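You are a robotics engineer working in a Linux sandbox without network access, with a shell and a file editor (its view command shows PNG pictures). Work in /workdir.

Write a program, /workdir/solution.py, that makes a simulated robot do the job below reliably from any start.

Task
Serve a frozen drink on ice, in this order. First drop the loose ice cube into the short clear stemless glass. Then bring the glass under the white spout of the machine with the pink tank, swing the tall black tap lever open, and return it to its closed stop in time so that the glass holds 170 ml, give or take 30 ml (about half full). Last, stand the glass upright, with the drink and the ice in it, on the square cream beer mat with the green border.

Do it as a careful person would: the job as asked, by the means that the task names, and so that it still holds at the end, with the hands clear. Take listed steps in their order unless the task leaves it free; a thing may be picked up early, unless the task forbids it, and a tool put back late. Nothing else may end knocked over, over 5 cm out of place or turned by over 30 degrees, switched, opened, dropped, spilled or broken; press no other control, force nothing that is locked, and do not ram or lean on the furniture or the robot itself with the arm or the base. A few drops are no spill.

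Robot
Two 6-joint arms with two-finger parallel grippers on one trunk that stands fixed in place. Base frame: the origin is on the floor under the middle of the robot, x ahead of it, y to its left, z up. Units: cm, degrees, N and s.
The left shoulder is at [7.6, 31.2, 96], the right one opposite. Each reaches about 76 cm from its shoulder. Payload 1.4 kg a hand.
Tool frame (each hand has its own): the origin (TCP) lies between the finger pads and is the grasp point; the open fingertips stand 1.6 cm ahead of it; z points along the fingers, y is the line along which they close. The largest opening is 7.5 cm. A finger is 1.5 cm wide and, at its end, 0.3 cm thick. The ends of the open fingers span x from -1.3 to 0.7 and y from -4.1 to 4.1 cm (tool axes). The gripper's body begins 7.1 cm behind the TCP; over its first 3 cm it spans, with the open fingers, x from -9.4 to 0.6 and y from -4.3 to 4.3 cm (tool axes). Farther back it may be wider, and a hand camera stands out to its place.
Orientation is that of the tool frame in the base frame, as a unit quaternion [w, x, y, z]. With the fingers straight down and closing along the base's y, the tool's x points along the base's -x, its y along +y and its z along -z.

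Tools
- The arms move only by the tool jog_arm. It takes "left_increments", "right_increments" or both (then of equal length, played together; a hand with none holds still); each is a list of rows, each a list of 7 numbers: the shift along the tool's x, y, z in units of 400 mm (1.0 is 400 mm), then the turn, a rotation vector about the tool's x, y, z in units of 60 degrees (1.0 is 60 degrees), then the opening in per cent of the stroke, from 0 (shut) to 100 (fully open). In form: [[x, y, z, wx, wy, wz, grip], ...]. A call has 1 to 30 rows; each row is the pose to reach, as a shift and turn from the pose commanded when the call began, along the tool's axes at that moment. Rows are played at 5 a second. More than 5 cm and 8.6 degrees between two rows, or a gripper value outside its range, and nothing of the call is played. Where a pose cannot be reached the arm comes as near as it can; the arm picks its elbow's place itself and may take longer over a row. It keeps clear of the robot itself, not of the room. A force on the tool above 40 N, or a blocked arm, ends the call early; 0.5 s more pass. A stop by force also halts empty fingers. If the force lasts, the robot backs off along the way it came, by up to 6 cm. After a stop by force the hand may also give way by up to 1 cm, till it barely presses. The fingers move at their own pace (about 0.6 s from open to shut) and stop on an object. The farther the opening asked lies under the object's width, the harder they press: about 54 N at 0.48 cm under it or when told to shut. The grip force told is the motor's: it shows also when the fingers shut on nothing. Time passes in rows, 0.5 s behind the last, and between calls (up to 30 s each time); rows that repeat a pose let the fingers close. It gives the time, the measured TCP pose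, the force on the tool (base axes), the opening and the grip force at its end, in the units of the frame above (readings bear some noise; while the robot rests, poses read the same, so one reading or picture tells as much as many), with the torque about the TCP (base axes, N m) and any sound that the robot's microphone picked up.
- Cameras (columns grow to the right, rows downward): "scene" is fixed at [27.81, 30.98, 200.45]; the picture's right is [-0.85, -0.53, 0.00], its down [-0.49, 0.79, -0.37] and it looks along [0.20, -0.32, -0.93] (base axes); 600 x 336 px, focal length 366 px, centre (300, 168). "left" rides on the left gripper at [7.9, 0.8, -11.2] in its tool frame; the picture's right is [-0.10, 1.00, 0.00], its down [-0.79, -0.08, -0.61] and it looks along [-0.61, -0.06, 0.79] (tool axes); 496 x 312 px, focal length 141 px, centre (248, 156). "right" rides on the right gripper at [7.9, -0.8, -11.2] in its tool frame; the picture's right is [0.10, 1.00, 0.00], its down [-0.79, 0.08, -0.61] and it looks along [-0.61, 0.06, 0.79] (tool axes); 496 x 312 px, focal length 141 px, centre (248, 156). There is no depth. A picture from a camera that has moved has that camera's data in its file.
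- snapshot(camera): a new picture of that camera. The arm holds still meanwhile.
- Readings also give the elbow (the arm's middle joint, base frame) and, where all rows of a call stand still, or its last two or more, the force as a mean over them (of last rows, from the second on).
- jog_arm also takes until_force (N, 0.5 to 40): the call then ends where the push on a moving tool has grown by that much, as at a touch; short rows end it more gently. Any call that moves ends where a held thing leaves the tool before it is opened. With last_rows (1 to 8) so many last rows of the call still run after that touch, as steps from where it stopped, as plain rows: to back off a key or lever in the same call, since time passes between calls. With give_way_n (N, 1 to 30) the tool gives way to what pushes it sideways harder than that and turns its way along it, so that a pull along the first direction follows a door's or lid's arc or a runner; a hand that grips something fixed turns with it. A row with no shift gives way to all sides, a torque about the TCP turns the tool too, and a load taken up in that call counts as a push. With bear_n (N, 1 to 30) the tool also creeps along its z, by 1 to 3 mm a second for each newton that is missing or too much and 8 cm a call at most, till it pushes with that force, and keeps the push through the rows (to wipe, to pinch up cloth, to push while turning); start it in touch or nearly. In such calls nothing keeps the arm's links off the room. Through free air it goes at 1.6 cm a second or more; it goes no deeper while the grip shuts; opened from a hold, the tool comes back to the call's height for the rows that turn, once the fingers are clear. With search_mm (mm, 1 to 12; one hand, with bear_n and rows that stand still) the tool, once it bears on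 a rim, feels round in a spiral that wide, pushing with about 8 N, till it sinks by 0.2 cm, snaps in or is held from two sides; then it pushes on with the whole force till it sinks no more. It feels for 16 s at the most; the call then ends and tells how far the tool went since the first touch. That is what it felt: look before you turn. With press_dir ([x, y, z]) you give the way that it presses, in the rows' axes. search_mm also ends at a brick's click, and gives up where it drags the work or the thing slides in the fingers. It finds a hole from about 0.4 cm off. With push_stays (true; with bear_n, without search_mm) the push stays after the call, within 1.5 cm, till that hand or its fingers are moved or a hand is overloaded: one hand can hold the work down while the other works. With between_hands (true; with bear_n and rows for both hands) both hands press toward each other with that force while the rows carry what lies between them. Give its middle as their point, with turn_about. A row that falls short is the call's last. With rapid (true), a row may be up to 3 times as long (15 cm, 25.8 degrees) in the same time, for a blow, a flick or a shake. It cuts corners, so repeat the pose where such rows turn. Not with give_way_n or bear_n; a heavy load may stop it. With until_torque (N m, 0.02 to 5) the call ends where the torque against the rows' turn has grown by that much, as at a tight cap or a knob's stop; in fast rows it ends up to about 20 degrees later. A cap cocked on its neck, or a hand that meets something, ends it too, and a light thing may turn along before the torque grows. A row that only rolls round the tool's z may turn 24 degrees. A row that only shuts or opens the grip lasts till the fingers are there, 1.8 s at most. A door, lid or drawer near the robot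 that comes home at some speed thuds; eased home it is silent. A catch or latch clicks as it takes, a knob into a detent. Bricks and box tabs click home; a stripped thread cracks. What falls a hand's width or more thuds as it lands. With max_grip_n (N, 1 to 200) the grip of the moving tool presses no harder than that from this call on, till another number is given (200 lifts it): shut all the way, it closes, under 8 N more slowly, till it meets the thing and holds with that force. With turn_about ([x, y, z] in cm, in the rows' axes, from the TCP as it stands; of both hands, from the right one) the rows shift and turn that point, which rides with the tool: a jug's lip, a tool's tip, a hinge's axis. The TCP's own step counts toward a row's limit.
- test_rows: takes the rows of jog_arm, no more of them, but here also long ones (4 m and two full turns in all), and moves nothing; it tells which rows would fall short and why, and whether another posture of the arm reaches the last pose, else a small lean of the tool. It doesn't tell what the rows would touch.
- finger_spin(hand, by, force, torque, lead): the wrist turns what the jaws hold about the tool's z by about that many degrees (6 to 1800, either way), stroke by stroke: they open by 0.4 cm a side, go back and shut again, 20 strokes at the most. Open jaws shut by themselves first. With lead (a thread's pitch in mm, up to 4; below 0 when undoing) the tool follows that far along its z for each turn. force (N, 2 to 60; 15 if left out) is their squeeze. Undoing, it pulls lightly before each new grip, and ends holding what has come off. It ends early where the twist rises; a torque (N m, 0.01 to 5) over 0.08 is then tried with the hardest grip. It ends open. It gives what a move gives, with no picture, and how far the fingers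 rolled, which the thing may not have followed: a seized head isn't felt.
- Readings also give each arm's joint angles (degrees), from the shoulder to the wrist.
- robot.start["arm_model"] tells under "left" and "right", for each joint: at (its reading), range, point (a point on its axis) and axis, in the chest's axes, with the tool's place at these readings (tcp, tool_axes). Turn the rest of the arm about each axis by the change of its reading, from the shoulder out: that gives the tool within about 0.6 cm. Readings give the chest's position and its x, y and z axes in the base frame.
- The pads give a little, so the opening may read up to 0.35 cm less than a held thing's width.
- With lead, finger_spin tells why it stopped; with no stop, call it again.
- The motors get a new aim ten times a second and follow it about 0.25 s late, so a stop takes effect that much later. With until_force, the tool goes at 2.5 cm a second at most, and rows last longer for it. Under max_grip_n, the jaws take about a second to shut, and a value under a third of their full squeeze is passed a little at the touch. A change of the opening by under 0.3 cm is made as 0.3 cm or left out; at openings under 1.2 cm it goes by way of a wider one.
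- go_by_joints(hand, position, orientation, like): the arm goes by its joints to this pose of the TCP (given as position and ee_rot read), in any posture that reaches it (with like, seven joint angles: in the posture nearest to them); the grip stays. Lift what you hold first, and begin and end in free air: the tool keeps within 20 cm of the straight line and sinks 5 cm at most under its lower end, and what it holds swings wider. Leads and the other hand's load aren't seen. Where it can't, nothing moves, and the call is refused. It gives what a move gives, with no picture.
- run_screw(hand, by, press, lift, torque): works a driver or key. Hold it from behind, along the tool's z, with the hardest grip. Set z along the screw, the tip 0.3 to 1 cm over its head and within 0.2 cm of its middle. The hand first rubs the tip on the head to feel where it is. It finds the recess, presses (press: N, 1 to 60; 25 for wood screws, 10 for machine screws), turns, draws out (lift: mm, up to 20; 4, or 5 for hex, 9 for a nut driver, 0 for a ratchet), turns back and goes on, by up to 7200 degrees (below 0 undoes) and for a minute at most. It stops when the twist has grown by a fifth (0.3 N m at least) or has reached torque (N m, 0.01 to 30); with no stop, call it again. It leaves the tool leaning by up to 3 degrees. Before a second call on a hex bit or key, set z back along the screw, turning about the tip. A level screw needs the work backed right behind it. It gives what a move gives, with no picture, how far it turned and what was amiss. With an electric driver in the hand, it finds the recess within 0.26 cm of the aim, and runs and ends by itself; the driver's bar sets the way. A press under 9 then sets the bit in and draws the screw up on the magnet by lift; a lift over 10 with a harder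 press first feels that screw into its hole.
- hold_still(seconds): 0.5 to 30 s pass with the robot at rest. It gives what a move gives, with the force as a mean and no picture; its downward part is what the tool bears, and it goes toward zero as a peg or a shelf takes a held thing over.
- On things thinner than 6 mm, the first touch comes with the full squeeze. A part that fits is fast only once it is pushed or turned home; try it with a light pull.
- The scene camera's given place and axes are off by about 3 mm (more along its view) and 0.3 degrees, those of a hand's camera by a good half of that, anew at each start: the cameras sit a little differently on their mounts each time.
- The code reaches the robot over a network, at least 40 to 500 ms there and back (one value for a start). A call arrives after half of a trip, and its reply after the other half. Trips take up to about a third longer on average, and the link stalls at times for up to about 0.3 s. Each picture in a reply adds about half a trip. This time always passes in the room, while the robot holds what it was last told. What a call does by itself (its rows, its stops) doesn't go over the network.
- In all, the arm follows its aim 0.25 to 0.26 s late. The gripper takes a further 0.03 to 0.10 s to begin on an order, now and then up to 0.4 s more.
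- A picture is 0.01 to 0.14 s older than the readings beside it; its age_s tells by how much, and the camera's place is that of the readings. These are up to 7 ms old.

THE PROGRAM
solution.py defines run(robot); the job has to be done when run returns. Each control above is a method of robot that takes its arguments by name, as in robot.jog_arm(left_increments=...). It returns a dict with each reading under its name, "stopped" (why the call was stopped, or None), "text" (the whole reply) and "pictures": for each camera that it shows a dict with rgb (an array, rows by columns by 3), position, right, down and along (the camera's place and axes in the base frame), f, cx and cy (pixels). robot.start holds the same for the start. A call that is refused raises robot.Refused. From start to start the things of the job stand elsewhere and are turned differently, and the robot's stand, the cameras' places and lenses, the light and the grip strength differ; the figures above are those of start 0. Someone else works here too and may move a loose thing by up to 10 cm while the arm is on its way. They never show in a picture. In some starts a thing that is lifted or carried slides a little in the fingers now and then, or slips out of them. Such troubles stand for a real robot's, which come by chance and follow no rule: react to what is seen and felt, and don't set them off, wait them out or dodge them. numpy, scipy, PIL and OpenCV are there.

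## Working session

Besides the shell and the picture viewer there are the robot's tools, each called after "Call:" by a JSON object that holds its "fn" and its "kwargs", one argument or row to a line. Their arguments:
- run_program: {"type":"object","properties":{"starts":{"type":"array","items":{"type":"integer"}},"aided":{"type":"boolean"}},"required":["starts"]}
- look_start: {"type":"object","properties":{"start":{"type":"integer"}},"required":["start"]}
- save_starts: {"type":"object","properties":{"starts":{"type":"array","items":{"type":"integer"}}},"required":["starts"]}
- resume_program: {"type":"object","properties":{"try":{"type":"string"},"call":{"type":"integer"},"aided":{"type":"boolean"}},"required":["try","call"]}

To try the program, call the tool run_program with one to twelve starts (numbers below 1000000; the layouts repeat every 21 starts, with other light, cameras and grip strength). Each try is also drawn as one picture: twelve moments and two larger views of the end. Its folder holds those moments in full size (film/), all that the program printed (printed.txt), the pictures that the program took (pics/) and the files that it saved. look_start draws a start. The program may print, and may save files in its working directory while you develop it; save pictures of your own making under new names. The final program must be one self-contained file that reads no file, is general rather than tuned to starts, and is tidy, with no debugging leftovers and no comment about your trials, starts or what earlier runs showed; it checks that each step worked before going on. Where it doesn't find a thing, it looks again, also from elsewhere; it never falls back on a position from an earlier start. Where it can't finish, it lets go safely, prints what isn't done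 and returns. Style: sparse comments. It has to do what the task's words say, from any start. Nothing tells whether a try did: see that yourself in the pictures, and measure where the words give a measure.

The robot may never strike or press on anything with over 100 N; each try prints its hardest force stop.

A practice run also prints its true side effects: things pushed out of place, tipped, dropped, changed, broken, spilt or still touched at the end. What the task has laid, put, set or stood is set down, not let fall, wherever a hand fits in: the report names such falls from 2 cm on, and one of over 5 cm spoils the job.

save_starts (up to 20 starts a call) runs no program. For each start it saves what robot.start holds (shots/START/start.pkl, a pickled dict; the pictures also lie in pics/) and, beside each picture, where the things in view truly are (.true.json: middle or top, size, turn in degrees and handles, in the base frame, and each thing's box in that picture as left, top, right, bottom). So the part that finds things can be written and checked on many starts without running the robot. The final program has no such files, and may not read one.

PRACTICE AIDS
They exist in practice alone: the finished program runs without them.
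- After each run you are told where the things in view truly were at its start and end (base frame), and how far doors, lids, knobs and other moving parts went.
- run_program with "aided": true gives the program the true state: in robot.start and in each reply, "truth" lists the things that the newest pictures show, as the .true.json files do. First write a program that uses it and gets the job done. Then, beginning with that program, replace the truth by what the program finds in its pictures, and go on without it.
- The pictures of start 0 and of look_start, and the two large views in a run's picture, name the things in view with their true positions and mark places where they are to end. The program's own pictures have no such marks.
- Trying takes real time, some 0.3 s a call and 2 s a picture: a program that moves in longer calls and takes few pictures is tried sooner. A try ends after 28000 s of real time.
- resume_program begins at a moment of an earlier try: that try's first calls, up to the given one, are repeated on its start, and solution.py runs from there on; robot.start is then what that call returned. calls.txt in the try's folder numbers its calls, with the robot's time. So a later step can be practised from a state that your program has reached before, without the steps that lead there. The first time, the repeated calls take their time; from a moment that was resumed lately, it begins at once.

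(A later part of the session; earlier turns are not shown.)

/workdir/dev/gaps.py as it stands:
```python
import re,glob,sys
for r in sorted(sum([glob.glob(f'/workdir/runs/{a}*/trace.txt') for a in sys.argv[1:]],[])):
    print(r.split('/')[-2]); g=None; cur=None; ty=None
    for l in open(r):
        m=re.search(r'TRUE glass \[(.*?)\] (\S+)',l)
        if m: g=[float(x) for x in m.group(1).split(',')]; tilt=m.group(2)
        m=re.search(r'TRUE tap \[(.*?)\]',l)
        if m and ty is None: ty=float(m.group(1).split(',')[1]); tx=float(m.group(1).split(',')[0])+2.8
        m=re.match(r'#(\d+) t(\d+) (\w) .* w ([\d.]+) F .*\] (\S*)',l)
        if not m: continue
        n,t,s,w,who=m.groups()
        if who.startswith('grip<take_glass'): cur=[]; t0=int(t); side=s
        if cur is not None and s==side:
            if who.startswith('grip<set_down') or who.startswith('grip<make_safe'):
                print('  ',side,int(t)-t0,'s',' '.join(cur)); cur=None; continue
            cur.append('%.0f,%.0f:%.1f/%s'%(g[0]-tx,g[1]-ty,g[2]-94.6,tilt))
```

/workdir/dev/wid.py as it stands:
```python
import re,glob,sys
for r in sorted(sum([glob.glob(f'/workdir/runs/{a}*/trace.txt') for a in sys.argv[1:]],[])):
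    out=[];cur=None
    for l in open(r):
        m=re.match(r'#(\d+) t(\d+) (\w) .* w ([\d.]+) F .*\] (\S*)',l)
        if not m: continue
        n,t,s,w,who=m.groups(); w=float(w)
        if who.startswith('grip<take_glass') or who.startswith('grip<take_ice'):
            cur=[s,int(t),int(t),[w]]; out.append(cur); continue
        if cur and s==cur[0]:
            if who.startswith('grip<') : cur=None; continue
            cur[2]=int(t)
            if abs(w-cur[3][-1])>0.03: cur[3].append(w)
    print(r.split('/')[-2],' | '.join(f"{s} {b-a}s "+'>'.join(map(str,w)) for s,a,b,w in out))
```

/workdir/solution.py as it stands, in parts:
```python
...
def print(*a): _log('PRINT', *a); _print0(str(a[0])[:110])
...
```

```bash
cd /workdir && python3 dev/gaps.py 038; python3 dev/wid.py 038; n=$(grep -n "left arm stopped" runs/038_start130/trace.txt | head -1 | cut -d: -f1); sed -n "$((n-32)),$((n+14))p" runs/038_start130/trace.txt | cut -c1-180; grep gauge runs/038_start126/trace.txt | grep -v look
```

```text
038_start126
   r 14 s -8,20:0.0/0 -8,20:1.0/2 -4,16:1.6/1 -4,0:4.3/2 -1,0:4.5/1 -1,0:3.0/1 -0,0:3.0/0
   r 17 s -0,1:3.0/0 -0,1:4.2/2 -3,0:4.3/2 -3,16:1.4/1 -8,24:1.1/1 -9,24:0.9/2 -9,24:0.0/0 -9,24:0.0/1
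   l 14 s -8,24:0.0/0 -8,24:1.1/1 -1,39:1.5/1 -1,39:1.6/1 -1,39:1.3/1 -0,39:0.2/2 -0,39:0.2/1
038_start127
   r 14 s 7,22:0.0/0 7,22:0.9/1 -4,19:1.3/1 -9,27:1.7/1 -9,27:1.4/1 -9,27:0.1/0 -9,27:0.0/1
   r 17 s -9,28:0.0/0 -10,27:1.2/2 -5,16:1.2/1 -4,1:4.3/1 -1,1:4.6/1 -1,1:3.0/1 -1,1:3.0/1
   r 21 s -1,1:3.0/0 -1,1:4.3/2 -3,1:4.3/2 -3,16:1.7/0 -1,38:1.2/1 -1,38:1.2/1 -1,38:0.2/0 -1,38:0.2/0
038_start128
   r 15 s -12,26:0.0/0 -13,25:1.0/2 -4,16:1.5/0 -4,0:4.4/1 -1,0:4.6/1 -0,0:3.0/1 -0,0:3.0/1
   r 18 s -0,0:3.0/0 -0,0:3.8/1 -3,0:4.5/1 -3,16:1.2/5 -8,29:1.4/3 -8,29:1.5/3 -8,29:0.2/3 -8,29:0.1/3
   l 14 s -8,29:0.0/0 -8,29:0.9/1 -2,43:1.5/0 -2,43:1.5/0 -1,43:1.9/1 -1,43:0.4/2 -1,43:0.2/1
038_start129
   r 16 s -12,23:0.0/0 -13,23:0.8/3 -4,16:1.7/1 -4,-0:4.2/3 -1,0:4.6/1 -1,0:3.0/1 -0,0:3.0/1
   r 18 s -1,1:3.0/0 -1,0:4.4/2 -3,0:4.5/2 -3,15:1.6/1 -3,17:1.4/1 3,20:1.3/1 3,20:0.2/0 4,20:0.2/1
038_start130
   r 10 s -7,35:0.0/0 -7,35:2.6/2 -7,35:1.5/2 -5,25:0.1/2 -5,25:0.1/2 -5,25:0.1/2
   r 14 s -5,25:0.0/0 -5,25:0.7/2 -4,16:1.0/2 -4,-0:4.5/1 -1,0:4.8/0 -0,0:3.2/0 -0,0:3.0/0
   r 17 s -0,1:3.0/0 -0,1:4.3/1 -3,0:4.3/1 -3,16:1.4/0 -8,19:1.0/1 -8,19:0.8/1 -8,19:0.0/1 -8,19:0.0/0
   l 9 s -8,19:0.0/0 -8,19:1.6/2 -2,34:-0.9/99
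038_start131
   r 13 s 3,20:0.0/0 3,20:1.5/2 -4,17:1.3/3 -8,24:1.3/3 -8,24:1.3/2 -8,24:0.2/1 -8,24:0.0/1
   r 15 s -8,23:0.0/0 -9,23:0.8/3 -4,16:1.3/2 -4,-0:4.6/2 -1,0:4.7/1 -0,0:3.2/1 -0,0:3.0/1
   r 18 s -0,0:3.0/0 -0,-0:4.3/2 -3,-0:4.7/2 -3,15:1.8/0 -8,24:1.4/1 -8,24:1.4/1 -8,24:0.2/0 -8,24:0.0/0
   l 15 s -8,24:0.0/0 -8,24:0.9/1 -4,46:2.1/0 -5,46:1.5/0 -5,46:0.8/1 -5,46:0.2/0
038_start126 l 12s 2.37 | r 0s 6.63 | r 1s 7.5 | r 12s 6.93 | r 15s 6.78 | l 13s 7.08>7.02
038_start127 r 0s 6.56 | r 4s 7.49 | r 13s 6.94 | l 12s 2.37 | r 0s 6.59 | r 1s 7.49 | r 15s 6.88 | r 0s 6.56 | r 2s 7.49 | r 19s 6.98
038_start128 l 8s 2.34 | r 14s 7.1 | r 17s 7.1>6.83>6.75 | l 13s 7.25
038_start129 l 12s 2.36 | r 14s 6.93 | r 16s 7.04
038_start130 l 11s 2.38 | r 8s 7.01>6.1 | r 13s 6.91 | r 15s 6.84 | l 6s 6.98>4.34
038_start131 r 11s 6.86 | l 12s 2.35 | r 14s 6.83 | r 15s 7.07 | l 13s 7.01
#215 t323 r [52.9  0.1 98.1] [32.6 19.7  0.1] trim [0. 0. 0. 0. 0. 0.] w 6.84 F [-0.3, 0.1, 2.1] set_down<move_aside<serve
      TRUE cube [54.9, -0.3, 94.2] 179 None
#216 t325 r [52.9  0.  97.9] [32.6 19.8  0.2] trim [0. 0. 0. 0. 0. 0.] w 7.49 F [1.1, 0.4, 1.1] grip<set_down<move_aside<serve
      TRUE cube [54.9, -0.3, 94.2] 178 None
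#217 t326 r [ 52.5  -0.2 100.5] [32.6 20.7  0.2] trim [0. 0. 0. 0. 0. 0.] w 7.49 F [-2.0, -1.7, -2.4] set_down<move_aside<serve
#218 t328 r [ 48.1  -3.2 102.2] [32.4 19.9  0.2] trim [0. 0. 0. 0. 0. 0.] w 7.49 F [5.1, 3.5, 1.9] set_down<move_aside<serve
#219 t332 r [ 36.8 -33.1 110.9] [-5.8 49.7 -0.1] trim [0. 0. 0. 0. 0. 0.] w 7.49 F [-1.4, 0.7, -3.7] travel<park<use<sight_mat<serve
#220 t335 l [ 50.   22.2 109.8] [-9.4 45.7  0.1] trim [0. 0. 0. 0. 0. 0.] w 7.46 F [-4.4, 1.2, -3.4] travel<come_to<sight_mat<serve
#221 t336 l [ 57.6  20.7 110.3] [-9.6 44.6  0.1] trim [0. 0. 0. 0. 0. 0.] w 7.46 F [-6.6, 1.0, -4.3] travel<come_to<sight_mat<serve
   #223 snap left
      look l twist [ 0.5 -2.   0.2] rise 0.65 sight_mat<serve
      find_mat 0.84 [69.87 17.95 90.4  15.5 ] | 0.56 [71.87 17.96 89.37 15.5 ] (0.6s)
#224 t340 l [ 46.4  22.5 110. ] [-9.6 45.2 -0.1] trim [0. 0. 0. 0. 0. 0.] w 7.46 F [4.2, -1.0, 2.8] travel<withdraw<sight_mat<serve
#225 t343 l [ 44.6   5.6 107.7] [-32.   40.3  -0. ] trim [0. 0. 0. 0. 0. 0.] w 7.46 F [-4.5, 3.3, -4.4] travel<come_to<sight_glass<serve
   #227 snap left
      look l twist [ 0.3 -1.8  0.4] rise 0.65 sight_glass<serve
      find_drink 0.83 [53.74  0.28 90.41] | 0.83 [53.69  0.31 90.44] (0.1s)
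#228 t346 l [ 52.4   1.2 102.4] [-31.5  37.7   0.1] trim [0. 0. 0. 0. 0. 0.] w 7.46 F [-6.1, 4.3, -1.7] travel<come_to<hover<take_glass<serve
   #230 snap left
      look l twist [ 0.5 -1.7  0.5] rise 0.52 hover<take_glass<serve
      refine 0.79 [53.83  0.4  90.27]
#231 t350 l [54.1  0.2 98.8] [-31.7  25.8  -0. ] trim [ 0.   0.  -0.5  0.   0.   0. ] w 7.46 F [4.8, -3.5, 0.9] reach<take_glass<serve
#232 t351 l [53.9  0.3 99.9] [-31.8  25.   -0.1] trim [-0.3  0.1  0.7 -0.4 -0.7 -0.1] w 7.46 F [4.3, -2.8, 0.2] reach<take_glass<serve
#233 t353 l [53.9  0.4 98.1] [-31.7  23.8  -0. ] trim [-0.3  0.1 -0.4 -0.4 -0.7 -0.1] w 7.46 F [-0.5, 0.2, 1.5] reach<take_glass<serve
#234 t354 l [53.9  0.4 98. ] [-31.6  23.5  -0.1] trim [-0.3  0.1 -0.4 -0.4 -0.7 -0.1] w 6.98 F [-1.9, 1.3, 0.9] grip<take_glass<serve
      TRUE cube [55.2, -0.4, 96.0] 178 None
      TRUE glass [53.8, -0.1, 96.2] 2 None
#235 t357 l [54.   0.3 99.9] [-31.6  25.9  -0.1] trim [0.  0.  0.9 0.  0.  0. ] w 6.98 F [-4.5, 1.5, -4.7] reach<convey<carry<serve
      TRUE cube [59.2, 28.2, 91.2] 0 None
      TRUE glass [59.7, 15.1, 93.7] 99 None
      STOPPED stopped in row 15 (left hand): the held thing left the tool; the commanded pose is now the measured 
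#236 t360 l [ 64.3  10.2 103.4] [-19.3  19.5   0. ] trim [0. 0. 0. 0. 0. 0.] w 4.34 F [1.4, -0.8, 0.9] reach<convey<carry<serve
PRINT Setback: the left arm stopped in row 15 (left hand): the held thing left the tool; the commanded pose is now the measured one
#237 t363 l [ 64.3  10.3 103.4] [-19.3  19.5   0.1] trim [0. 0. 0. 0. 0. 0.] w 7.49 F [-0.1, 0.1, 0.0] grip<make_safe
#238 t365 l [ 46.3  16.6 104.2] [-19.2  19.    0.1] trim [0. 0. 0. 0. 0. 0.] w 7.49 F [4.3, -1.5, 0.2] travel<withdraw<park<make_safe
#239 t368 l [ 36.7  33.1 110.9] [ 6.4 49.6 -0.2] trim [0. 0. 0. 0. 0. 0.] w 7.49 F [-2.7, -2.5, -3.8] travel<park<make_safe
#241 t372 l [ 42.6  16.8 115.1] [-19.3  44.9  -0.2] trim [0. 0. 0. 0. 0. 0.] w 7.49 F [-3.3, 2.4, -4.0] travel<locate<serve
   #243 snap left
      look l twist [ 0.4 -2.   0.2] rise 0.52 locate<serve
      find_mat 0.74 [69.54 18.16 90.33 16.5 ] | 0.72 [69.24 18.15 90.42 16.5 ] (0.5s)
#244 t376 l [ 49.6  21.8 110.3] [-10.5  45.1  -0.1] trim [0. 0. 0. 0. 0. 0.] w 7.49 F [-3.0, 0.0, -1.8] travel<come_to<sight_mat<serve
#245 t377 l [ 56.8  20.4 110.4] [-10.5  44.7  -0.1] trim [0. 0. 0. 0. 0. 0.] w 7.49 F [-6.3, 0.7, -5.5] travel<come_to<sight_mat<serve
   #247 snap left
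      look l twist [ 0.5 -2.   0.3] rise 0.52 sight_mat<serve
      find_mat 0.76 [70.02 18.21 90.17 16.  ] | 0.76 [70.01 18.21 90.2  15.5 ] (0.5s)
#248 t382 l [ 46.1  22.5 110.1] [-10.7  45.3  -0.1] trim [0. 0. 0. 0. 0. 0.] w 7.49 F [4.2, -1.0, 2.6] travel<withdraw<sight_mat<serve
#249 t384 l [ 54.6  13.7 108.1] [-18.4  40.3   0. ] trim [0. 0. 0. 0. 0. 0.] w 7.49 F [-6.7, 2.4, -3.8] travel<come_to<sight_glass<serve
      gauge [ 61.42 -23.29  93.13] 0 ml level 0.00 true 87
      gauge [ 61.67 -21.91  92.87] 87 ml level 3.35 true 87
      gauge [ 61.71 -21.94  92.86] 90 ml level 3.41 true 87
      gauge [ 61.81 -22.03  92.78] 88 ml level 3.36 true 100
      gauge [ 61.67 -21.91  92.87] 94 ml level 3.51 true 104
      gauge [ 62.05 -22.26  92.67] 119 ml level 4.07 true 112
      gauge [ 61.91 -22.13  92.75] 116 ml level 4.00 true 121
      gauge [ 62.14 -22.34  92.74] 127 ml level 4.24 true 129
      gauge [ 62.   -22.28  92.77] 140 ml level 4.52 true 133
      gauge [ 62.   -22.21  92.83] 147 ml level 4.68 true 141
      gauge [ 62.14 -22.34  92.74] 156 ml level 4.89 true 150
      gauge [ 61.52 -21.77  92.86] 157 ml level 4.92 true 162
      gauge [ 61.56 -21.8   92.85] 161 ml level 4.99 true 162
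      gauge [ 61.56 -21.8   92.85] 157 ml level 4.92 true 162
      gauge [ 61.63 -21.94  92.82] 153 ml level 4.83 true 162
      gauge [ 61.64 -21.94  92.87] 155 ml level 4.88 true 162
      gauge [ 61.74 -22.04  92.79] 163 ml level 5.04 true 162
      gauge [ 61.59 -21.9   92.83] 154 ml level 4.84 true 162
      gauge [ 61.59 -21.9   92.78] 155 ml level 4.88 true 162
      gauge [ 61.49 -21.87  92.85] 152 ml level 4.80 true 162
```

View /workdir/runs/038_start130/film.png

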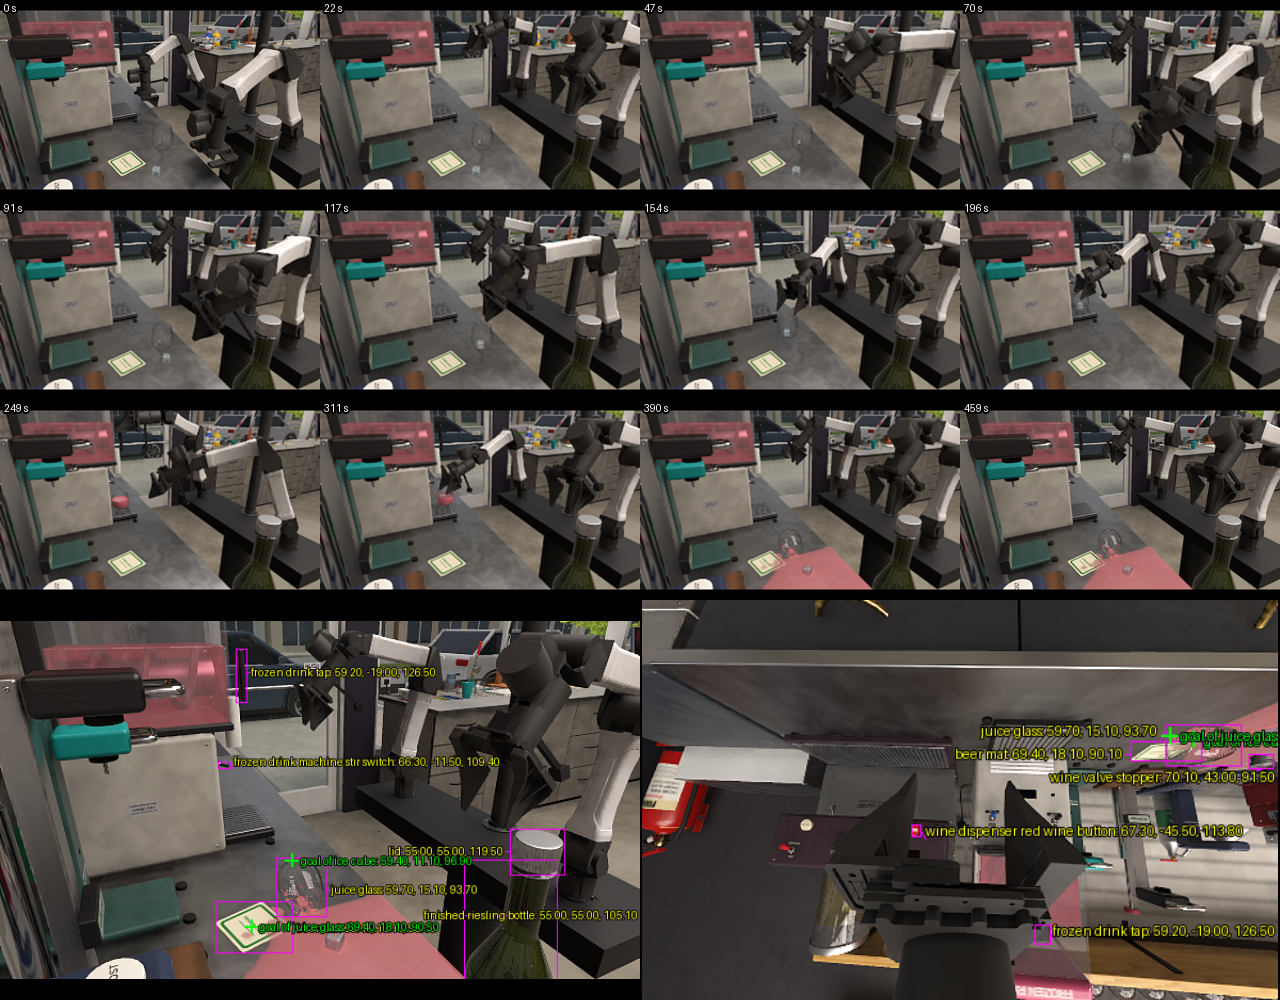

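```bash
cd /workdir && cat > dev/slip.py <<'EOF'
import numpy as np
from scipy.spatial.transform import Rotation
def show(r):
    t = r.get('truth'); s = ''
    if t:
        for x in (t['things'] if isinstance(t, dict) else t):
            if x['name'] in ('juice glass',): s = f"{x['centre']} {x.get('tilt')}"
    print(r.get('clock'), r[SIDE + '_position'], 'w', r[SIDE + '_grip_width'], s, (r.get('stopped') or '')[:18])
def run(robot):
    r = robot.start
    w, *xyz = r[SIDE + '_ee_rot']; R = Rotation.from_quat([*xyz, w]).as_matrix()
    d = np.array(D); n = int(np.linalg.norm(d) / V * 5) + 1
    k = 0; R0 = R
    while k < n:
        m = min(n - k, 30)
        rows = [[*(d * j / n @ R / 40), *(np.array([0, 0, A * j / n]) @ R / 60), 0] for j in range(1, m + 1)]
        r = robot.jog_arm(**{SIDE + '_increments': np.array(rows).tolist()}, **OPT)
        k += m; R = Rotation.from_rotvec([0, 0, A * k / n], degrees=True).as_matrix() @ R0
        show(r)
        if r['stopped']: break
    show(robot.hold_still(seconds=2))
EOF
(cat dev/slip.py; echo "SIDE='left'; D=[15.5,17.7,-0.9]; A=21.6; V=3.5; OPT={}") > solution.py
```

```text
(no output)
```

Call:
{"fn": "resume_program", "kwargs": {
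  "try": "038_start130",
  "call": 235,
  "aided": true
}}

```text
start 130: the program ran to its end; ended at 364 s after 2 calls; force stops 0; side effects: juice glass tipped; spilled 164 ml or g; something was spilt; picture: runs/039_start130/film.png
truly, at the start (base frame, cm): ice cube middle [62.6, 27.1, 91.2], turned 142.0 degrees; juice glass middle [55.1, 15.5, 94.6], turned -145.0 degrees; beer mat middle [69.4, 18.1, 90.1], turned 105.0 degrees; wine valve stopper middle [60.1, 43.0, 91.5], turned 90.0 degrees; finished riesling bottle middle [55.0, 55.0, 105.1], turned -90.0 degrees; wine valve stopper middle [70.1, 43.0, 91.5], turned 90.0 degrees; frozen drink machine stir switch middle [66.3, -11.5, 109.4], turned to -20.0 degrees (shut -20.0, open 20.0); cup cabinet top drawer middle [63.5, -55.0, 69.2], slid to 0.0 (shut 0.0, open 38.0); lid middle [55.0, 55.0, 119.5], turned -90.0 degrees; mixer cabinet left door middle [48.9, 38.7, 47.0], turned to 0.0 degrees (shut 0.0, open 100.0); frozen drink tap middle [59.2, -19.0, 126.5], turned to -0.0 degrees (shut 0.0, open 35.0)
truly, at the end (base frame, cm): juice glass middle [63.9, 12.9, 93.7], turned 138.0 degrees; beer mat middle [69.4, 18.2, 90.1], turned 105.0 degrees; frozen drink machine stir switch middle [66.3, -11.5, 109.4], turned to -20.0 degrees (shut -20.0, open 20.0); frozen drink tap middle [59.2, -19.0, 126.5], turned to -0.0 degrees (shut 0.0, open 35.0); soda carbonator head middle [87.5, 7.0, 120.9], slid to 0.12 (shut 0.0, open 4.0); wine dispenser red wine button middle [67.3, -45.5, 113.8], slid to -0.0 (shut 0.0, open 0.3); soda carbonator middle [91.9, 7.0, 108.0], turned -90.0 degrees; frozen drink machine middle [77.0, -19.0, 117.3], turned -90.0 degrees;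 wine vacuum pump middle [88.8, 28.0, 111.0], turned -90.0 degrees; wine valve stopper middle [60.1, 43.0, 91.5], turned 90.0 degrees; wine valve stopper middle [70.1, 43.0, 91.5], turned 90.0 degrees; wine vacuum pump head middle [85.4, 28.0, 130.2], slid to 0.02 (shut 0.0, open 4.0)
truly, parts that move: frozen drink machine stir switch turns from -20 (shut) to 20 (open) degrees: -20 at the start, -20 to -20 on the way, -20 at the end; cup cabinet top drawer slides from 0 (shut) to 380 (open) mm: 0 at the start, 0 to 0 on the way, 0 at the end; mixer cabinet left door turns from 0 (shut) to 100 (open) degrees: 0 at the start, 0 to 0 on the way, 0 at the end; frozen drink tap turns from 0 (shut) to 35 (open) degrees: -0 at the start, -0 to 31.5 on the way, -0 at the end; glass froster frost button slides from 0 (shut) to 3 (open) mm: -0 at the start, -0 to -0 on the way, -0 at the end; wine vacuum pump head slides from 0 (shut) to 40 (open) mm: 0.2 at the start, 0.2 to 0.2 on the way, 0.2 at the end; soda carbonator head slides from 0 (shut) to 40 (open) mm: 1.2 at the start, 1.2 to 1.2 on the way, 1.2 at the end; wine dispenser red wine button slides from 0 (shut) to 3 (open) mm: -0 at the start, -0 to -0 on the way, -0 at the end
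361.0 [62.8, 8.68, 103.13] w 3.84 [63.9, 12.8, 93.7] 94 stopped in row 18 
363.6 [62.79, 8.62, 103.17] w 0.0 [63.9, 12.9, 93.7] 95
```

```bash
cd /workdir && (cat dev/slip.py; echo "SIDE='left'; D=[15.5,17.7,-0.9]; A=21.6; V=3.5; OPT=dict(max_grip_n=15)") > solution.py
```

```text
(no output)
```

Call:
{"fn": "resume_program", "kwargs": {
  "try": "038_start130",
  "call": 235,
  "aided": true
}}

```text
start 130: the program ran to its end; ended at 364 s after 2 calls; force stops 0; side effects: spilled 5 ml or g; something was spilt; picture: runs/040_start130/film.png
truly, at the start (base frame, cm): ice cube middle [62.6, 27.1, 91.2], turned 142.0 degrees; juice glass middle [55.1, 15.5, 94.6], turned -145.0 degrees; beer mat middle [69.4, 18.1, 90.1], turned 105.0 degrees; wine valve stopper middle [60.1, 43.0, 91.5], turned 90.0 degrees; finished riesling bottle middle [55.0, 55.0, 105.1], turned -90.0 degrees; wine valve stopper middle [70.1, 43.0, 91.5], turned 90.0 degrees; frozen drink machine stir switch middle [66.3, -11.5, 109.4], turned to -20.0 degrees (shut -20.0, open 20.0); cup cabinet top drawer middle [63.5, -55.0, 69.2], slid to 0.0 (shut 0.0, open 38.0); lid middle [55.0, 55.0, 119.5], turned -90.0 degrees; mixer cabinet left door middle [48.9, 38.7, 47.0], turned to 0.0 degrees (shut 0.0, open 100.0); frozen drink tap middle [59.2, -19.0, 126.5], turned to -0.0 degrees (shut 0.0, open 35.0)
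truly, at the end (base frame, cm): juice glass middle [59.5, 6.9, 94.6], turned -140.0 degrees; beer mat middle [69.4, 18.1, 90.1], turned 105.0 degrees; frozen drink machine stir switch middle [66.3, -11.5, 109.4], turned to -20.0 degrees (shut -20.0, open 20.0); frozen drink tap middle [59.2, -19.0, 126.5], turned to -0.0 degrees (shut 0.0, open 35.0); soda carbonator head middle [87.5, 7.0, 120.9], slid to 0.12 (shut 0.0, open 4.0); wine dispenser red wine button middle [67.3, -45.5, 113.8], slid to -0.0 (shut 0.0, open 0.3); soda carbonator middle [91.9, 7.0, 108.0], turned -90.0 degrees; frozen drink machine middle [77.0, -19.0, 117.3], turned -90.0 degrees; wine vacuum pump middle [88.8, 28.0, 111.0], turned -90.0 degrees; wine valve stopper middle [70.1, 43.0, 91.5], turned 90.0 degrees; wine vacuum pump head middle [85.4, 28.0, 130.2], slid to 0.02 (shut 0.0, open 4.0); wine dispenser size dial middle [66.2, -62.0, 118.5], turned to 60.0 degrees (shut 0.0, open 120.0)
truly, parts that move: frozen drink machine stir switch turns from -20 (shut) to 20 (open) degrees: -20 at the start, -20 to -20 on the way, -20 at the end; cup cabinet top drawer slides from 0 (shut) to 380 (open) mm: 0 at the start, 0 to 0 on the way, 0 at the end; mixer cabinet left door turns from 0 (shut) to 100 (open) degrees: 0 at the start, 0 to 0 on the way, 0 at the end; frozen drink tap turns from 0 (shut) to 35 (open) degrees: -0 at the start, -0 to -0 on the way, -0 at the end; wine dispenser red wine button slides from 0 (shut) to 3 (open) mm: -0 at the start, -0 to -0 on the way, -0 at the end; soda carbonator head slides from 0 (shut) to 40 (open) mm: 1.2 at the start, 1.2 to 1.2 on the way, 1.2 at the end; wine dispenser size dial turns from 0 (shut) to 120 (open) degrees: 60 at the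 start, 60 to 60 on the way, 60 at the end; wine vacuum pump head slides from 0 (shut) to 40 (open) mm: 0.2 at the start, 0.2 to 0.2 on the way, 0.2 at the end
360.9 [62.54, 8.63, 102.83] w 5.66 [59.5, 6.9, 94.6] 0 stopped in row 18 
363.5 [62.55, 8.67, 102.84] w 1.75 [59.5, 6.9, 94.6] 0
```

```bash
cd /workdir && (cat dev/slip.py; echo "SIDE='left'; D=[15.5,17.7,-0.9]; A=21.6; V=1.5; OPT=dict(max_grip_n=15)") > solution.py
```

```text
(no output)
```

Call:
{"fn": "resume_program", "kwargs": {
  "try": "038_start130",
  "call": 235,
  "aided": true
}}

```text
start 130: the program ran to its end; ended at 369 s after 3 calls; force stops 0; side effects: spilled 3 ml or g; picture: runs/041_start130/film.png
truly, at the start (base frame, cm): ice cube middle [62.6, 27.1, 91.2], turned 142.0 degrees; juice glass middle [55.1, 15.5, 94.6], turned -145.0 degrees; beer mat middle [69.4, 18.1, 90.1], turned 105.0 degrees; wine valve stopper middle [60.1, 43.0, 91.5], turned 90.0 degrees; finished riesling bottle middle [55.0, 55.0, 105.1], turned -90.0 degrees; wine valve stopper middle [70.1, 43.0, 91.5], turned 90.0 degrees; frozen drink machine stir switch middle [66.3, -11.5, 109.4], turned to -20.0 degrees (shut -20.0, open 20.0); cup cabinet top drawer middle [63.5, -55.0, 69.2], slid to 0.0 (shut 0.0, open 38.0); lid middle [55.0, 55.0, 119.5], turned -90.0 degrees; mixer cabinet left door middle [48.9, 38.7, 47.0], turned to 0.0 degrees (shut 0.0, open 100.0); frozen drink tap middle [59.2, -19.0, 126.5], turned to -0.0 degrees (shut 0.0, open 35.0)
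truly, at the end (base frame, cm): juice glass middle [58.8, 6.8, 94.6], turned -150.0 degrees; beer mat middle [69.4, 18.1, 90.1], turned 105.0 degrees; frozen drink machine stir switch middle [66.3, -11.5, 109.4], turned to -20.0 degrees (shut -20.0, open 20.0); frozen drink tap middle [59.2, -19.0, 126.5], turned to -0.0 degrees (shut 0.0, open 35.0); soda carbonator head middle [87.5, 7.0, 120.9], slid to 0.12 (shut 0.0, open 4.0); wine dispenser red wine button middle [67.3, -45.5, 113.8], slid to -0.0 (shut 0.0, open 0.3); frozen drink machine middle [77.0, -19.0, 117.3], turned -90.0 degrees; soda carbonator middle [91.9, 7.0, 108.0], turned -90.0 degrees; wine vacuum pump middle [88.8, 28.0, 111.0], turned -90.0 degrees; wine valve stopper middle [70.1, 43.0, 91.5], turned 90.0 degrees; wine vacuum pump head middle [85.4, 28.0, 130.2], slid to 0.02 (shut 0.0, open 4.0); wine dispenser size dial middle [66.2, -62.0, 118.5], turned to 60.0 degrees (shut 0.0, open 120.0)
truly, parts that move: frozen drink machine stir switch turns from -20 (shut) to 20 (open) degrees: -20 at the start, -20 to -20 on the way, -20 at the end; cup cabinet top drawer slides from 0 (shut) to 380 (open) mm: 0 at the start, 0 to 0 on the way, 0 at the end; mixer cabinet left door turns from 0 (shut) to 100 (open) degrees: 0 at the start, 0 to 0 on the way, 0 at the end; frozen drink tap turns from 0 (shut) to 35 (open) degrees: -0 at the start, -0 to -0 on the way, -0 at the end; wine dispenser red wine button slides from 0 (shut) to 3 (open) mm: -0 at the start, -0 to -0 on the way, -0 at the end; soda carbonator head slides from 0 (shut) to 40 (open) mm: 1.2 at the start, 1.2 to 1.2 on the way, 1.2 at the end; wine dispenser size dial turns from 0 (shut) to 120 (open) degrees: 60 at the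 start, 60 to 60 on the way, 60 at the end; wine vacuum pump head slides from 0 (shut) to 40 (open) mm: 0.2 at the start, 0.2 to 0.2 on the way, 0.2 at the end
363.2 [59.82, 6.71, 99.88] w 7.01 [59.6, 6.3, 96.8] 1 
366.0 [61.94, 7.55, 102.92] w 4.32 [58.8, 6.8, 94.6] 0 stopped in row 6 (
368.5 [61.92, 7.5, 102.91] w 0.0 [58.8, 6.8, 94.6] 0
```

```bash
cd /workdir && (cat dev/slip.py; echo "SIDE='left'; D=[15.5,17.7,-3.2]; A=21.6; V=2.5; OPT=dict(max_grip_n=11)") > solution.py; sed -i 's/m = min(n - k, 30)/m = min(n - k, 18)/' solution.py
```

```text
(no output)
```

Call:
{"fn": "resume_program", "kwargs": {
  "try": "038_start130",
  "call": 235,
  "aided": true
}}

```text
start 130: the program ran to its end; ended at 362 s after 2 calls; force stops 0; side effects: none; picture: runs/042_start130/film.png
truly, at the start (base frame, cm): ice cube middle [62.6, 27.1, 91.2], turned 142.0 degrees; juice glass middle [55.1, 15.5, 94.6], turned -145.0 degrees; beer mat middle [69.4, 18.1, 90.1], turned 105.0 degrees; wine valve stopper middle [60.1, 43.0, 91.5], turned 90.0 degrees; finished riesling bottle middle [55.0, 55.0, 105.1], turned -90.0 degrees; wine valve stopper middle [70.1, 43.0, 91.5], turned 90.0 degrees; frozen drink machine stir switch middle [66.3, -11.5, 109.4], turned to -20.0 degrees (shut -20.0, open 20.0); cup cabinet top drawer middle [63.5, -55.0, 69.2], slid to 0.0 (shut 0.0, open 38.0); lid middle [55.0, 55.0, 119.5], turned -90.0 degrees; mixer cabinet left door middle [48.9, 38.7, 47.0], turned to 0.0 degrees (shut 0.0, open 100.0); frozen drink tap middle [59.2, -19.0, 126.5], turned to -0.0 degrees (shut 0.0, open 35.0)
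truly, at the end (base frame, cm): juice glass middle [54.0, 0.3, 94.6], turned -155.0 degrees; beer mat middle [69.4, 18.1, 90.1], turned 105.0 degrees; frozen drink machine stir switch middle [66.3, -11.5, 109.4], turned to -20.0 degrees (shut -20.0, open 20.0); frozen drink tap middle [59.2, -19.0, 126.5], turned to -0.0 degrees (shut 0.0, open 35.0); wine dispenser red wine button middle [67.3, -45.5, 113.8], slid to -0.0 (shut 0.0, open 0.3); frozen drink machine middle [77.0, -19.0, 117.3], turned -90.0 degrees; soda carbonator head middle [87.5, 7.0, 120.9], slid to 0.12 (shut 0.0, open 4.0); soda carbonator middle [91.9, 7.0, 108.0], turned -90.0 degrees; wine dispenser size dial middle [66.2, -62.0, 118.5], turned to 60.0 degrees (shut 0.0, open 120.0)
truly, parts that move: frozen drink machine stir switch turns from -20 (shut) to 20 (open) degrees: -20 at the start, -20 to -20 on the way, -20 at the end; cup cabinet top drawer slides from 0 (shut) to 380 (open) mm: 0 at the start, 0 to 0 on the way, 0 at the end; mixer cabinet left door turns from 0 (shut) to 100 (open) degrees: 0 at the start, 0 to 0 on the way, 0 at the end; frozen drink tap turns from 0 (shut) to 35 (open) degrees: -0 at the start, -0 to -0 on the way, -0 at the end; wine dispenser red wine button slides from 0 (shut) to 3 (open) mm: -0 at the start, -0 to -0 on the way, -0 at the end; soda carbonator head slides from 0 (shut) to 40 (open) mm: 1.2 at the start, 1.2 to 1.2 on the way, 1.2 at the end; wine dispenser size dial turns from 0 (shut) to 120 (open) degrees: 60 at the start, 60 to 60 on the way, 60 at the end
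359.1 [55.98, 1.01, 101.57] w 4.2 [54.0, 0.3, 94.6] 0 stopped in row 4 (
361.7 [55.97, 1.01, 101.61] w 0.0 [54.0, 0.3, 94.6] 0
```

```bash
cd /workdir && cat > dev/slip.py <<'EOF'
import numpy as np
from scipy.spatial.transform import Rotation
def show(r):
    t = r.get('truth'); s = ''
    if t:
        for x in (t['things'] if isinstance(t, dict) else t):
            if x['name'] in ('juice glass',): s = f"{x['centre']} {x.get('tilt')}"
    print(r.get('clock'), r[SIDE + '_position'], 'w', r[SIDE + '_grip_width'], r[SIDE + '_grasp_force'], s, (r.get('stopped') or '')[:18])
def run(robot):
    r = robot.start
    w, *xyz = r[SIDE + '_ee_rot']; R = Rotation.from_quat([*xyz, w]).as_matrix()
    out = R[:, 2] * [1, 1, 0]; out /= np.linalg.norm(out); up = np.array([0, 0, 1.])
    def go(d, a, n, g, **opt):
        nonlocal R, r
        d, a = np.array(d, float), np.array(a, float); k = 0; R0 = R
        while k < n:
            m = min(n - k, 20)
            rows = [[*(d * j / n @ R / 40), *(a * j / n @ R / 60), g] for j in range(1, m + 1)]
            r = robot.jog_arm(**{SIDE + '_increments': np.array(rows).tolist()}, **opt)
            k += m; R = Rotation.from_rotvec(a * k / n, degrees=True).as_matrix() @ R0
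            show(r)
            if r['stopped']: return True
    if DZ: go([0, 0, DZ], [0, 0, 0], 3, 100)
    go([0, 0, 0], [0, 0, 0], 4, 0, max_grip_n=N)
    go(up * LIFT + 1.1 * out, 5.4 * np.cross(out, up), 8, 0) or go(D, [0, 0, A], int(np.linalg.norm(D) / V * 5) + 1, 0)
    show(robot.hold_still(seconds=2))
EOF
(cat dev/slip.py; echo "SIDE='left'; D=[15.5,17.7,-0.9]; A=21.6; V=2.5; N=12; DZ=0; LIFT=5.6") > solution.py
```

```text
(no output)
```

Call:
{"fn": "resume_program", "kwargs": {
  "try": "038_start130",
  "call": 233,
  "aided": true
}}

```text
start 130: the program ran to its end; ended at 363 s after 4 calls; force stops 0; side effects: none; picture: runs/043_start130/film.png
truly, at the start (base frame, cm): ice cube middle [62.6, 27.1, 91.2], turned 142.0 degrees; juice glass middle [55.1, 15.5, 94.6], turned -145.0 degrees; beer mat middle [69.4, 18.1, 90.1], turned 105.0 degrees; wine valve stopper middle [60.1, 43.0, 91.5], turned 90.0 degrees; finished riesling bottle middle [55.0, 55.0, 105.1], turned -90.0 degrees; wine valve stopper middle [70.1, 43.0, 91.5], turned 90.0 degrees; frozen drink machine stir switch middle [66.3, -11.5, 109.4], turned to -20.0 degrees (shut -20.0, open 20.0); cup cabinet top drawer middle [63.5, -55.0, 69.2], slid to 0.0 (shut 0.0, open 38.0); lid middle [55.0, 55.0, 119.5], turned -90.0 degrees; mixer cabinet left door middle [48.9, 38.7, 47.0], turned to 0.0 degrees (shut 0.0, open 100.0); frozen drink tap middle [59.2, -19.0, 126.5], turned to -0.0 degrees (shut 0.0, open 35.0)
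truly, at the end (base frame, cm): juice glass middle [58.2, 5.5, 94.6], turned -152.0 degrees; beer mat middle [69.4, 18.1, 90.1], turned 105.0 degrees; frozen drink machine stir switch middle [66.3, -11.5, 109.4], turned to -20.0 degrees (shut -20.0, open 20.0); frozen drink tap middle [59.2, -19.0, 126.5], turned to -0.0 degrees (shut 0.0, open 35.0); wine dispenser red wine button middle [67.3, -45.5, 113.8], slid to -0.0 (shut 0.0, open 0.3); soda carbonator head middle [87.5, 7.0, 120.9], slid to 0.12 (shut 0.0, open 4.0); frozen drink machine middle [77.0, -19.0, 117.3], turned -90.0 degrees; soda carbonator middle [91.9, 7.0, 108.0], turned -90.0 degrees; wine valve stopper middle [60.1, 43.0, 91.5], turned 90.0 degrees; wine vacuum pump middle [88.8, 28.0, 111.0], turned -90.0 degrees; wine valve stopper middle [70.1, 43.0, 91.5], turned 90.0 degrees; wine vacuum pump head middle [85.4, 28.0, 130.2], slid to 0.02 (shut 0.0, open 4.0)
truly, parts that move: frozen drink machine stir switch turns from -20 (shut) to 20 (open) degrees: -20 at the start, -20 to -20 on the way, -20 at the end; cup cabinet top drawer slides from 0 (shut) to 380 (open) mm: 0 at the start, 0 to 0 on the way, 0 at the end; mixer cabinet left door turns from 0 (shut) to 100 (open) degrees: 0 at the start, 0 to 0 on the way, 0 at the end; frozen drink tap turns from 0 (shut) to 35 (open) degrees: -0 at the start, -0 to 31.5 on the way, -0 at the end; glass froster frost button slides from 0 (shut) to 3 (open) mm: -0 at the start, -0 to -0 on the way, -0 at the end; wine vacuum pump head slides from 0 (shut) to 40 (open) mm: 0.2 at the start, 0.2 to 0.2 on the way, 0.2 at the end; soda carbonator head slides from 0 (shut) to 40 (open) mm: 1.2 at the start, 1.2 to 1.2 on the way, 1.2 at the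 end; wine dispenser red wine button slides from 0 (shut) to 3 (open) mm: -0 at the start, -0 to -0 on the way, -0 at the end
354.4 [53.86, 0.39, 97.48] w 7.06 9.4 [53.7, -0.1, 94.6] 0 
356.6 [53.74, 0.41, 98.19] w 7.06 9.9 [53.6, 0.0, 95.1] 1 
360.8 [59.73, 5.7, 101.53] w 5.38 0.2 [58.2, 5.5, 94.6] 0 stopped in row 17 
363.4 [59.7, 5.62, 101.51] w 1.46 0.1 [58.2, 5.5, 94.6] 0
```

```bash
cd /workdir && (cat dev/slip.py; echo "SIDE='left'; D=[15.5,17.7,-0.9]; A=21.6; V=2.5; N=12; DZ=0; LIFT=6.7") > solution.py
```

```text
(no output)
```

Call:
{"fn": "resume_program", "kwargs": {
  "try": "038_start130",
  "call": 233,
  "aided": true
}}

```text
start 130: the program ran to its end; ended at 371 s after 6 calls; force stops 0; side effects: juice glass is still touched; picture: runs/044_start130/film.png
truly, at the start (base frame, cm): ice cube middle [62.6, 27.1, 91.2], turned 142.0 degrees; juice glass middle [55.1, 15.5, 94.6], turned -145.0 degrees; beer mat middle [69.4, 18.1, 90.1], turned 105.0 degrees; wine valve stopper middle [60.1, 43.0, 91.5], turned 90.0 degrees; finished riesling bottle middle [55.0, 55.0, 105.1], turned -90.0 degrees; wine valve stopper middle [70.1, 43.0, 91.5], turned 90.0 degrees; frozen drink machine stir switch middle [66.3, -11.5, 109.4], turned to -20.0 degrees (shut -20.0, open 20.0); cup cabinet top drawer middle [63.5, -55.0, 69.2], slid to 0.0 (shut 0.0, open 38.0); lid middle [55.0, 55.0, 119.5], turned -90.0 degrees; mixer cabinet left door middle [48.9, 38.7, 47.0], turned to 0.0 degrees (shut 0.0, open 100.0); frozen drink tap middle [59.2, -19.0, 126.5], turned to -0.0 degrees (shut 0.0, open 35.0)
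truly, at the end (base frame, cm): juice glass middle [69.2, 17.5, 96.3], turned -139.0 degrees; beer mat middle [69.4, 18.1, 90.1], turned 105.0 degrees; wine vacuum pump middle [88.8, 28.0, 111.0], turned -90.0 degrees; wine valve stopper middle [70.1, 43.0, 91.5], turned 90.0 degrees; soda carbonator head middle [87.5, 7.0, 120.9], slid to 0.12 (shut 0.0, open 4.0); soda carbonator middle [91.9, 7.0, 108.0], turned -90.0 degrees; frozen drink tap middle [59.2, -19.0, 126.5], turned to -0.0 degrees (shut 0.0, open 35.0); frozen drink machine stir switch middle [66.3, -11.5, 109.4], turned to -20.0 degrees (shut -20.0, open 20.0); wine dispenser red wine button middle [67.3, -45.5, 113.8], slid to -0.0 (shut 0.0, open 0.3); wine vacuum pump head middle [85.4, 28.0, 130.2], slid to 0.02 (shut 0.0, open 4.0); finished riesling bottle middle [55.0, 55.0, 105.1], turned -90.0 degrees; glass froster frost button middle [86.1, 51.0, 115.2], slid to -0.0 (shut 0.0, open 0.3); frozen drink machine middle [77.0, -19.0, 117.3], turned -90.0 degrees; wine dispenser size dial middle [66.2, -62.0, 118.5], turned to 60.0 degrees (shut 0.0, open 120.0); glass froster middle [91.4, 51.0, 104.3], turned -90.0 degrees; lid middle [55.0, 55.0, 119.5], turned -90.0 degrees
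truly, parts that move: frozen drink machine stir switch turns from -20 (shut) to 20 (open) degrees: -20 at the start, -20 to -20 on the way, -20 at the end; cup cabinet top drawer slides from 0 (shut) to 380 (open) mm: 0 at the start, 0 to 0 on the way, 0 at the end; mixer cabinet left door turns from 0 (shut) to 100 (open) degrees: 0 at the start, 0 to 0 on the way, 0 at the end; frozen drink tap turns from 0 (shut) to 35 (open) degrees: -0 at the start, -0 to -0 on the way, -0 at the end; wine dispenser red wine button slides from 0 (shut) to 3 (open) mm: -0 at the start, -0 to -0 on the way, -0 at the end; soda carbonator head slides from 0 (shut) to 40 (open) mm: 1.2 at the start, 1.2 to 1.2 on the way, 1.2 at the end; wine dispenser size dial turns from 0 (shut) to 120 (open) degrees: 60 at the start, 60 to 60 on the way, 60 at the end; wine vacuum pump head slides from 0 (shut) to 40 (open) mm: 0.2 at the start, 0.2 to 0.2 on the way, 0.2 at the end
354.4 [53.86, 0.39, 97.48] w 7.06 9.4 [53.7, -0.1, 94.6] 0 
356.6 [53.84, 0.4, 98.95] w 7.06 9.9 [53.7, -0.1, 95.8] 1 
361.2 [60.03, 7.52, 100.05] w 7.06 9.3 [60.0, 7.1, 97.1] 1 
365.8 [66.62, 14.59, 99.65] w 7.06 9.8 [66.6, 14.3, 96.6] 1 
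367.9 [69.19, 17.7, 99.35] w 7.06 9.3 [69.2, 17.5, 96.3] 1 
370.5 [69.2, 17.71, 99.35] w 7.06 9.3 [69.2, 17.5, 96.3] 1
```

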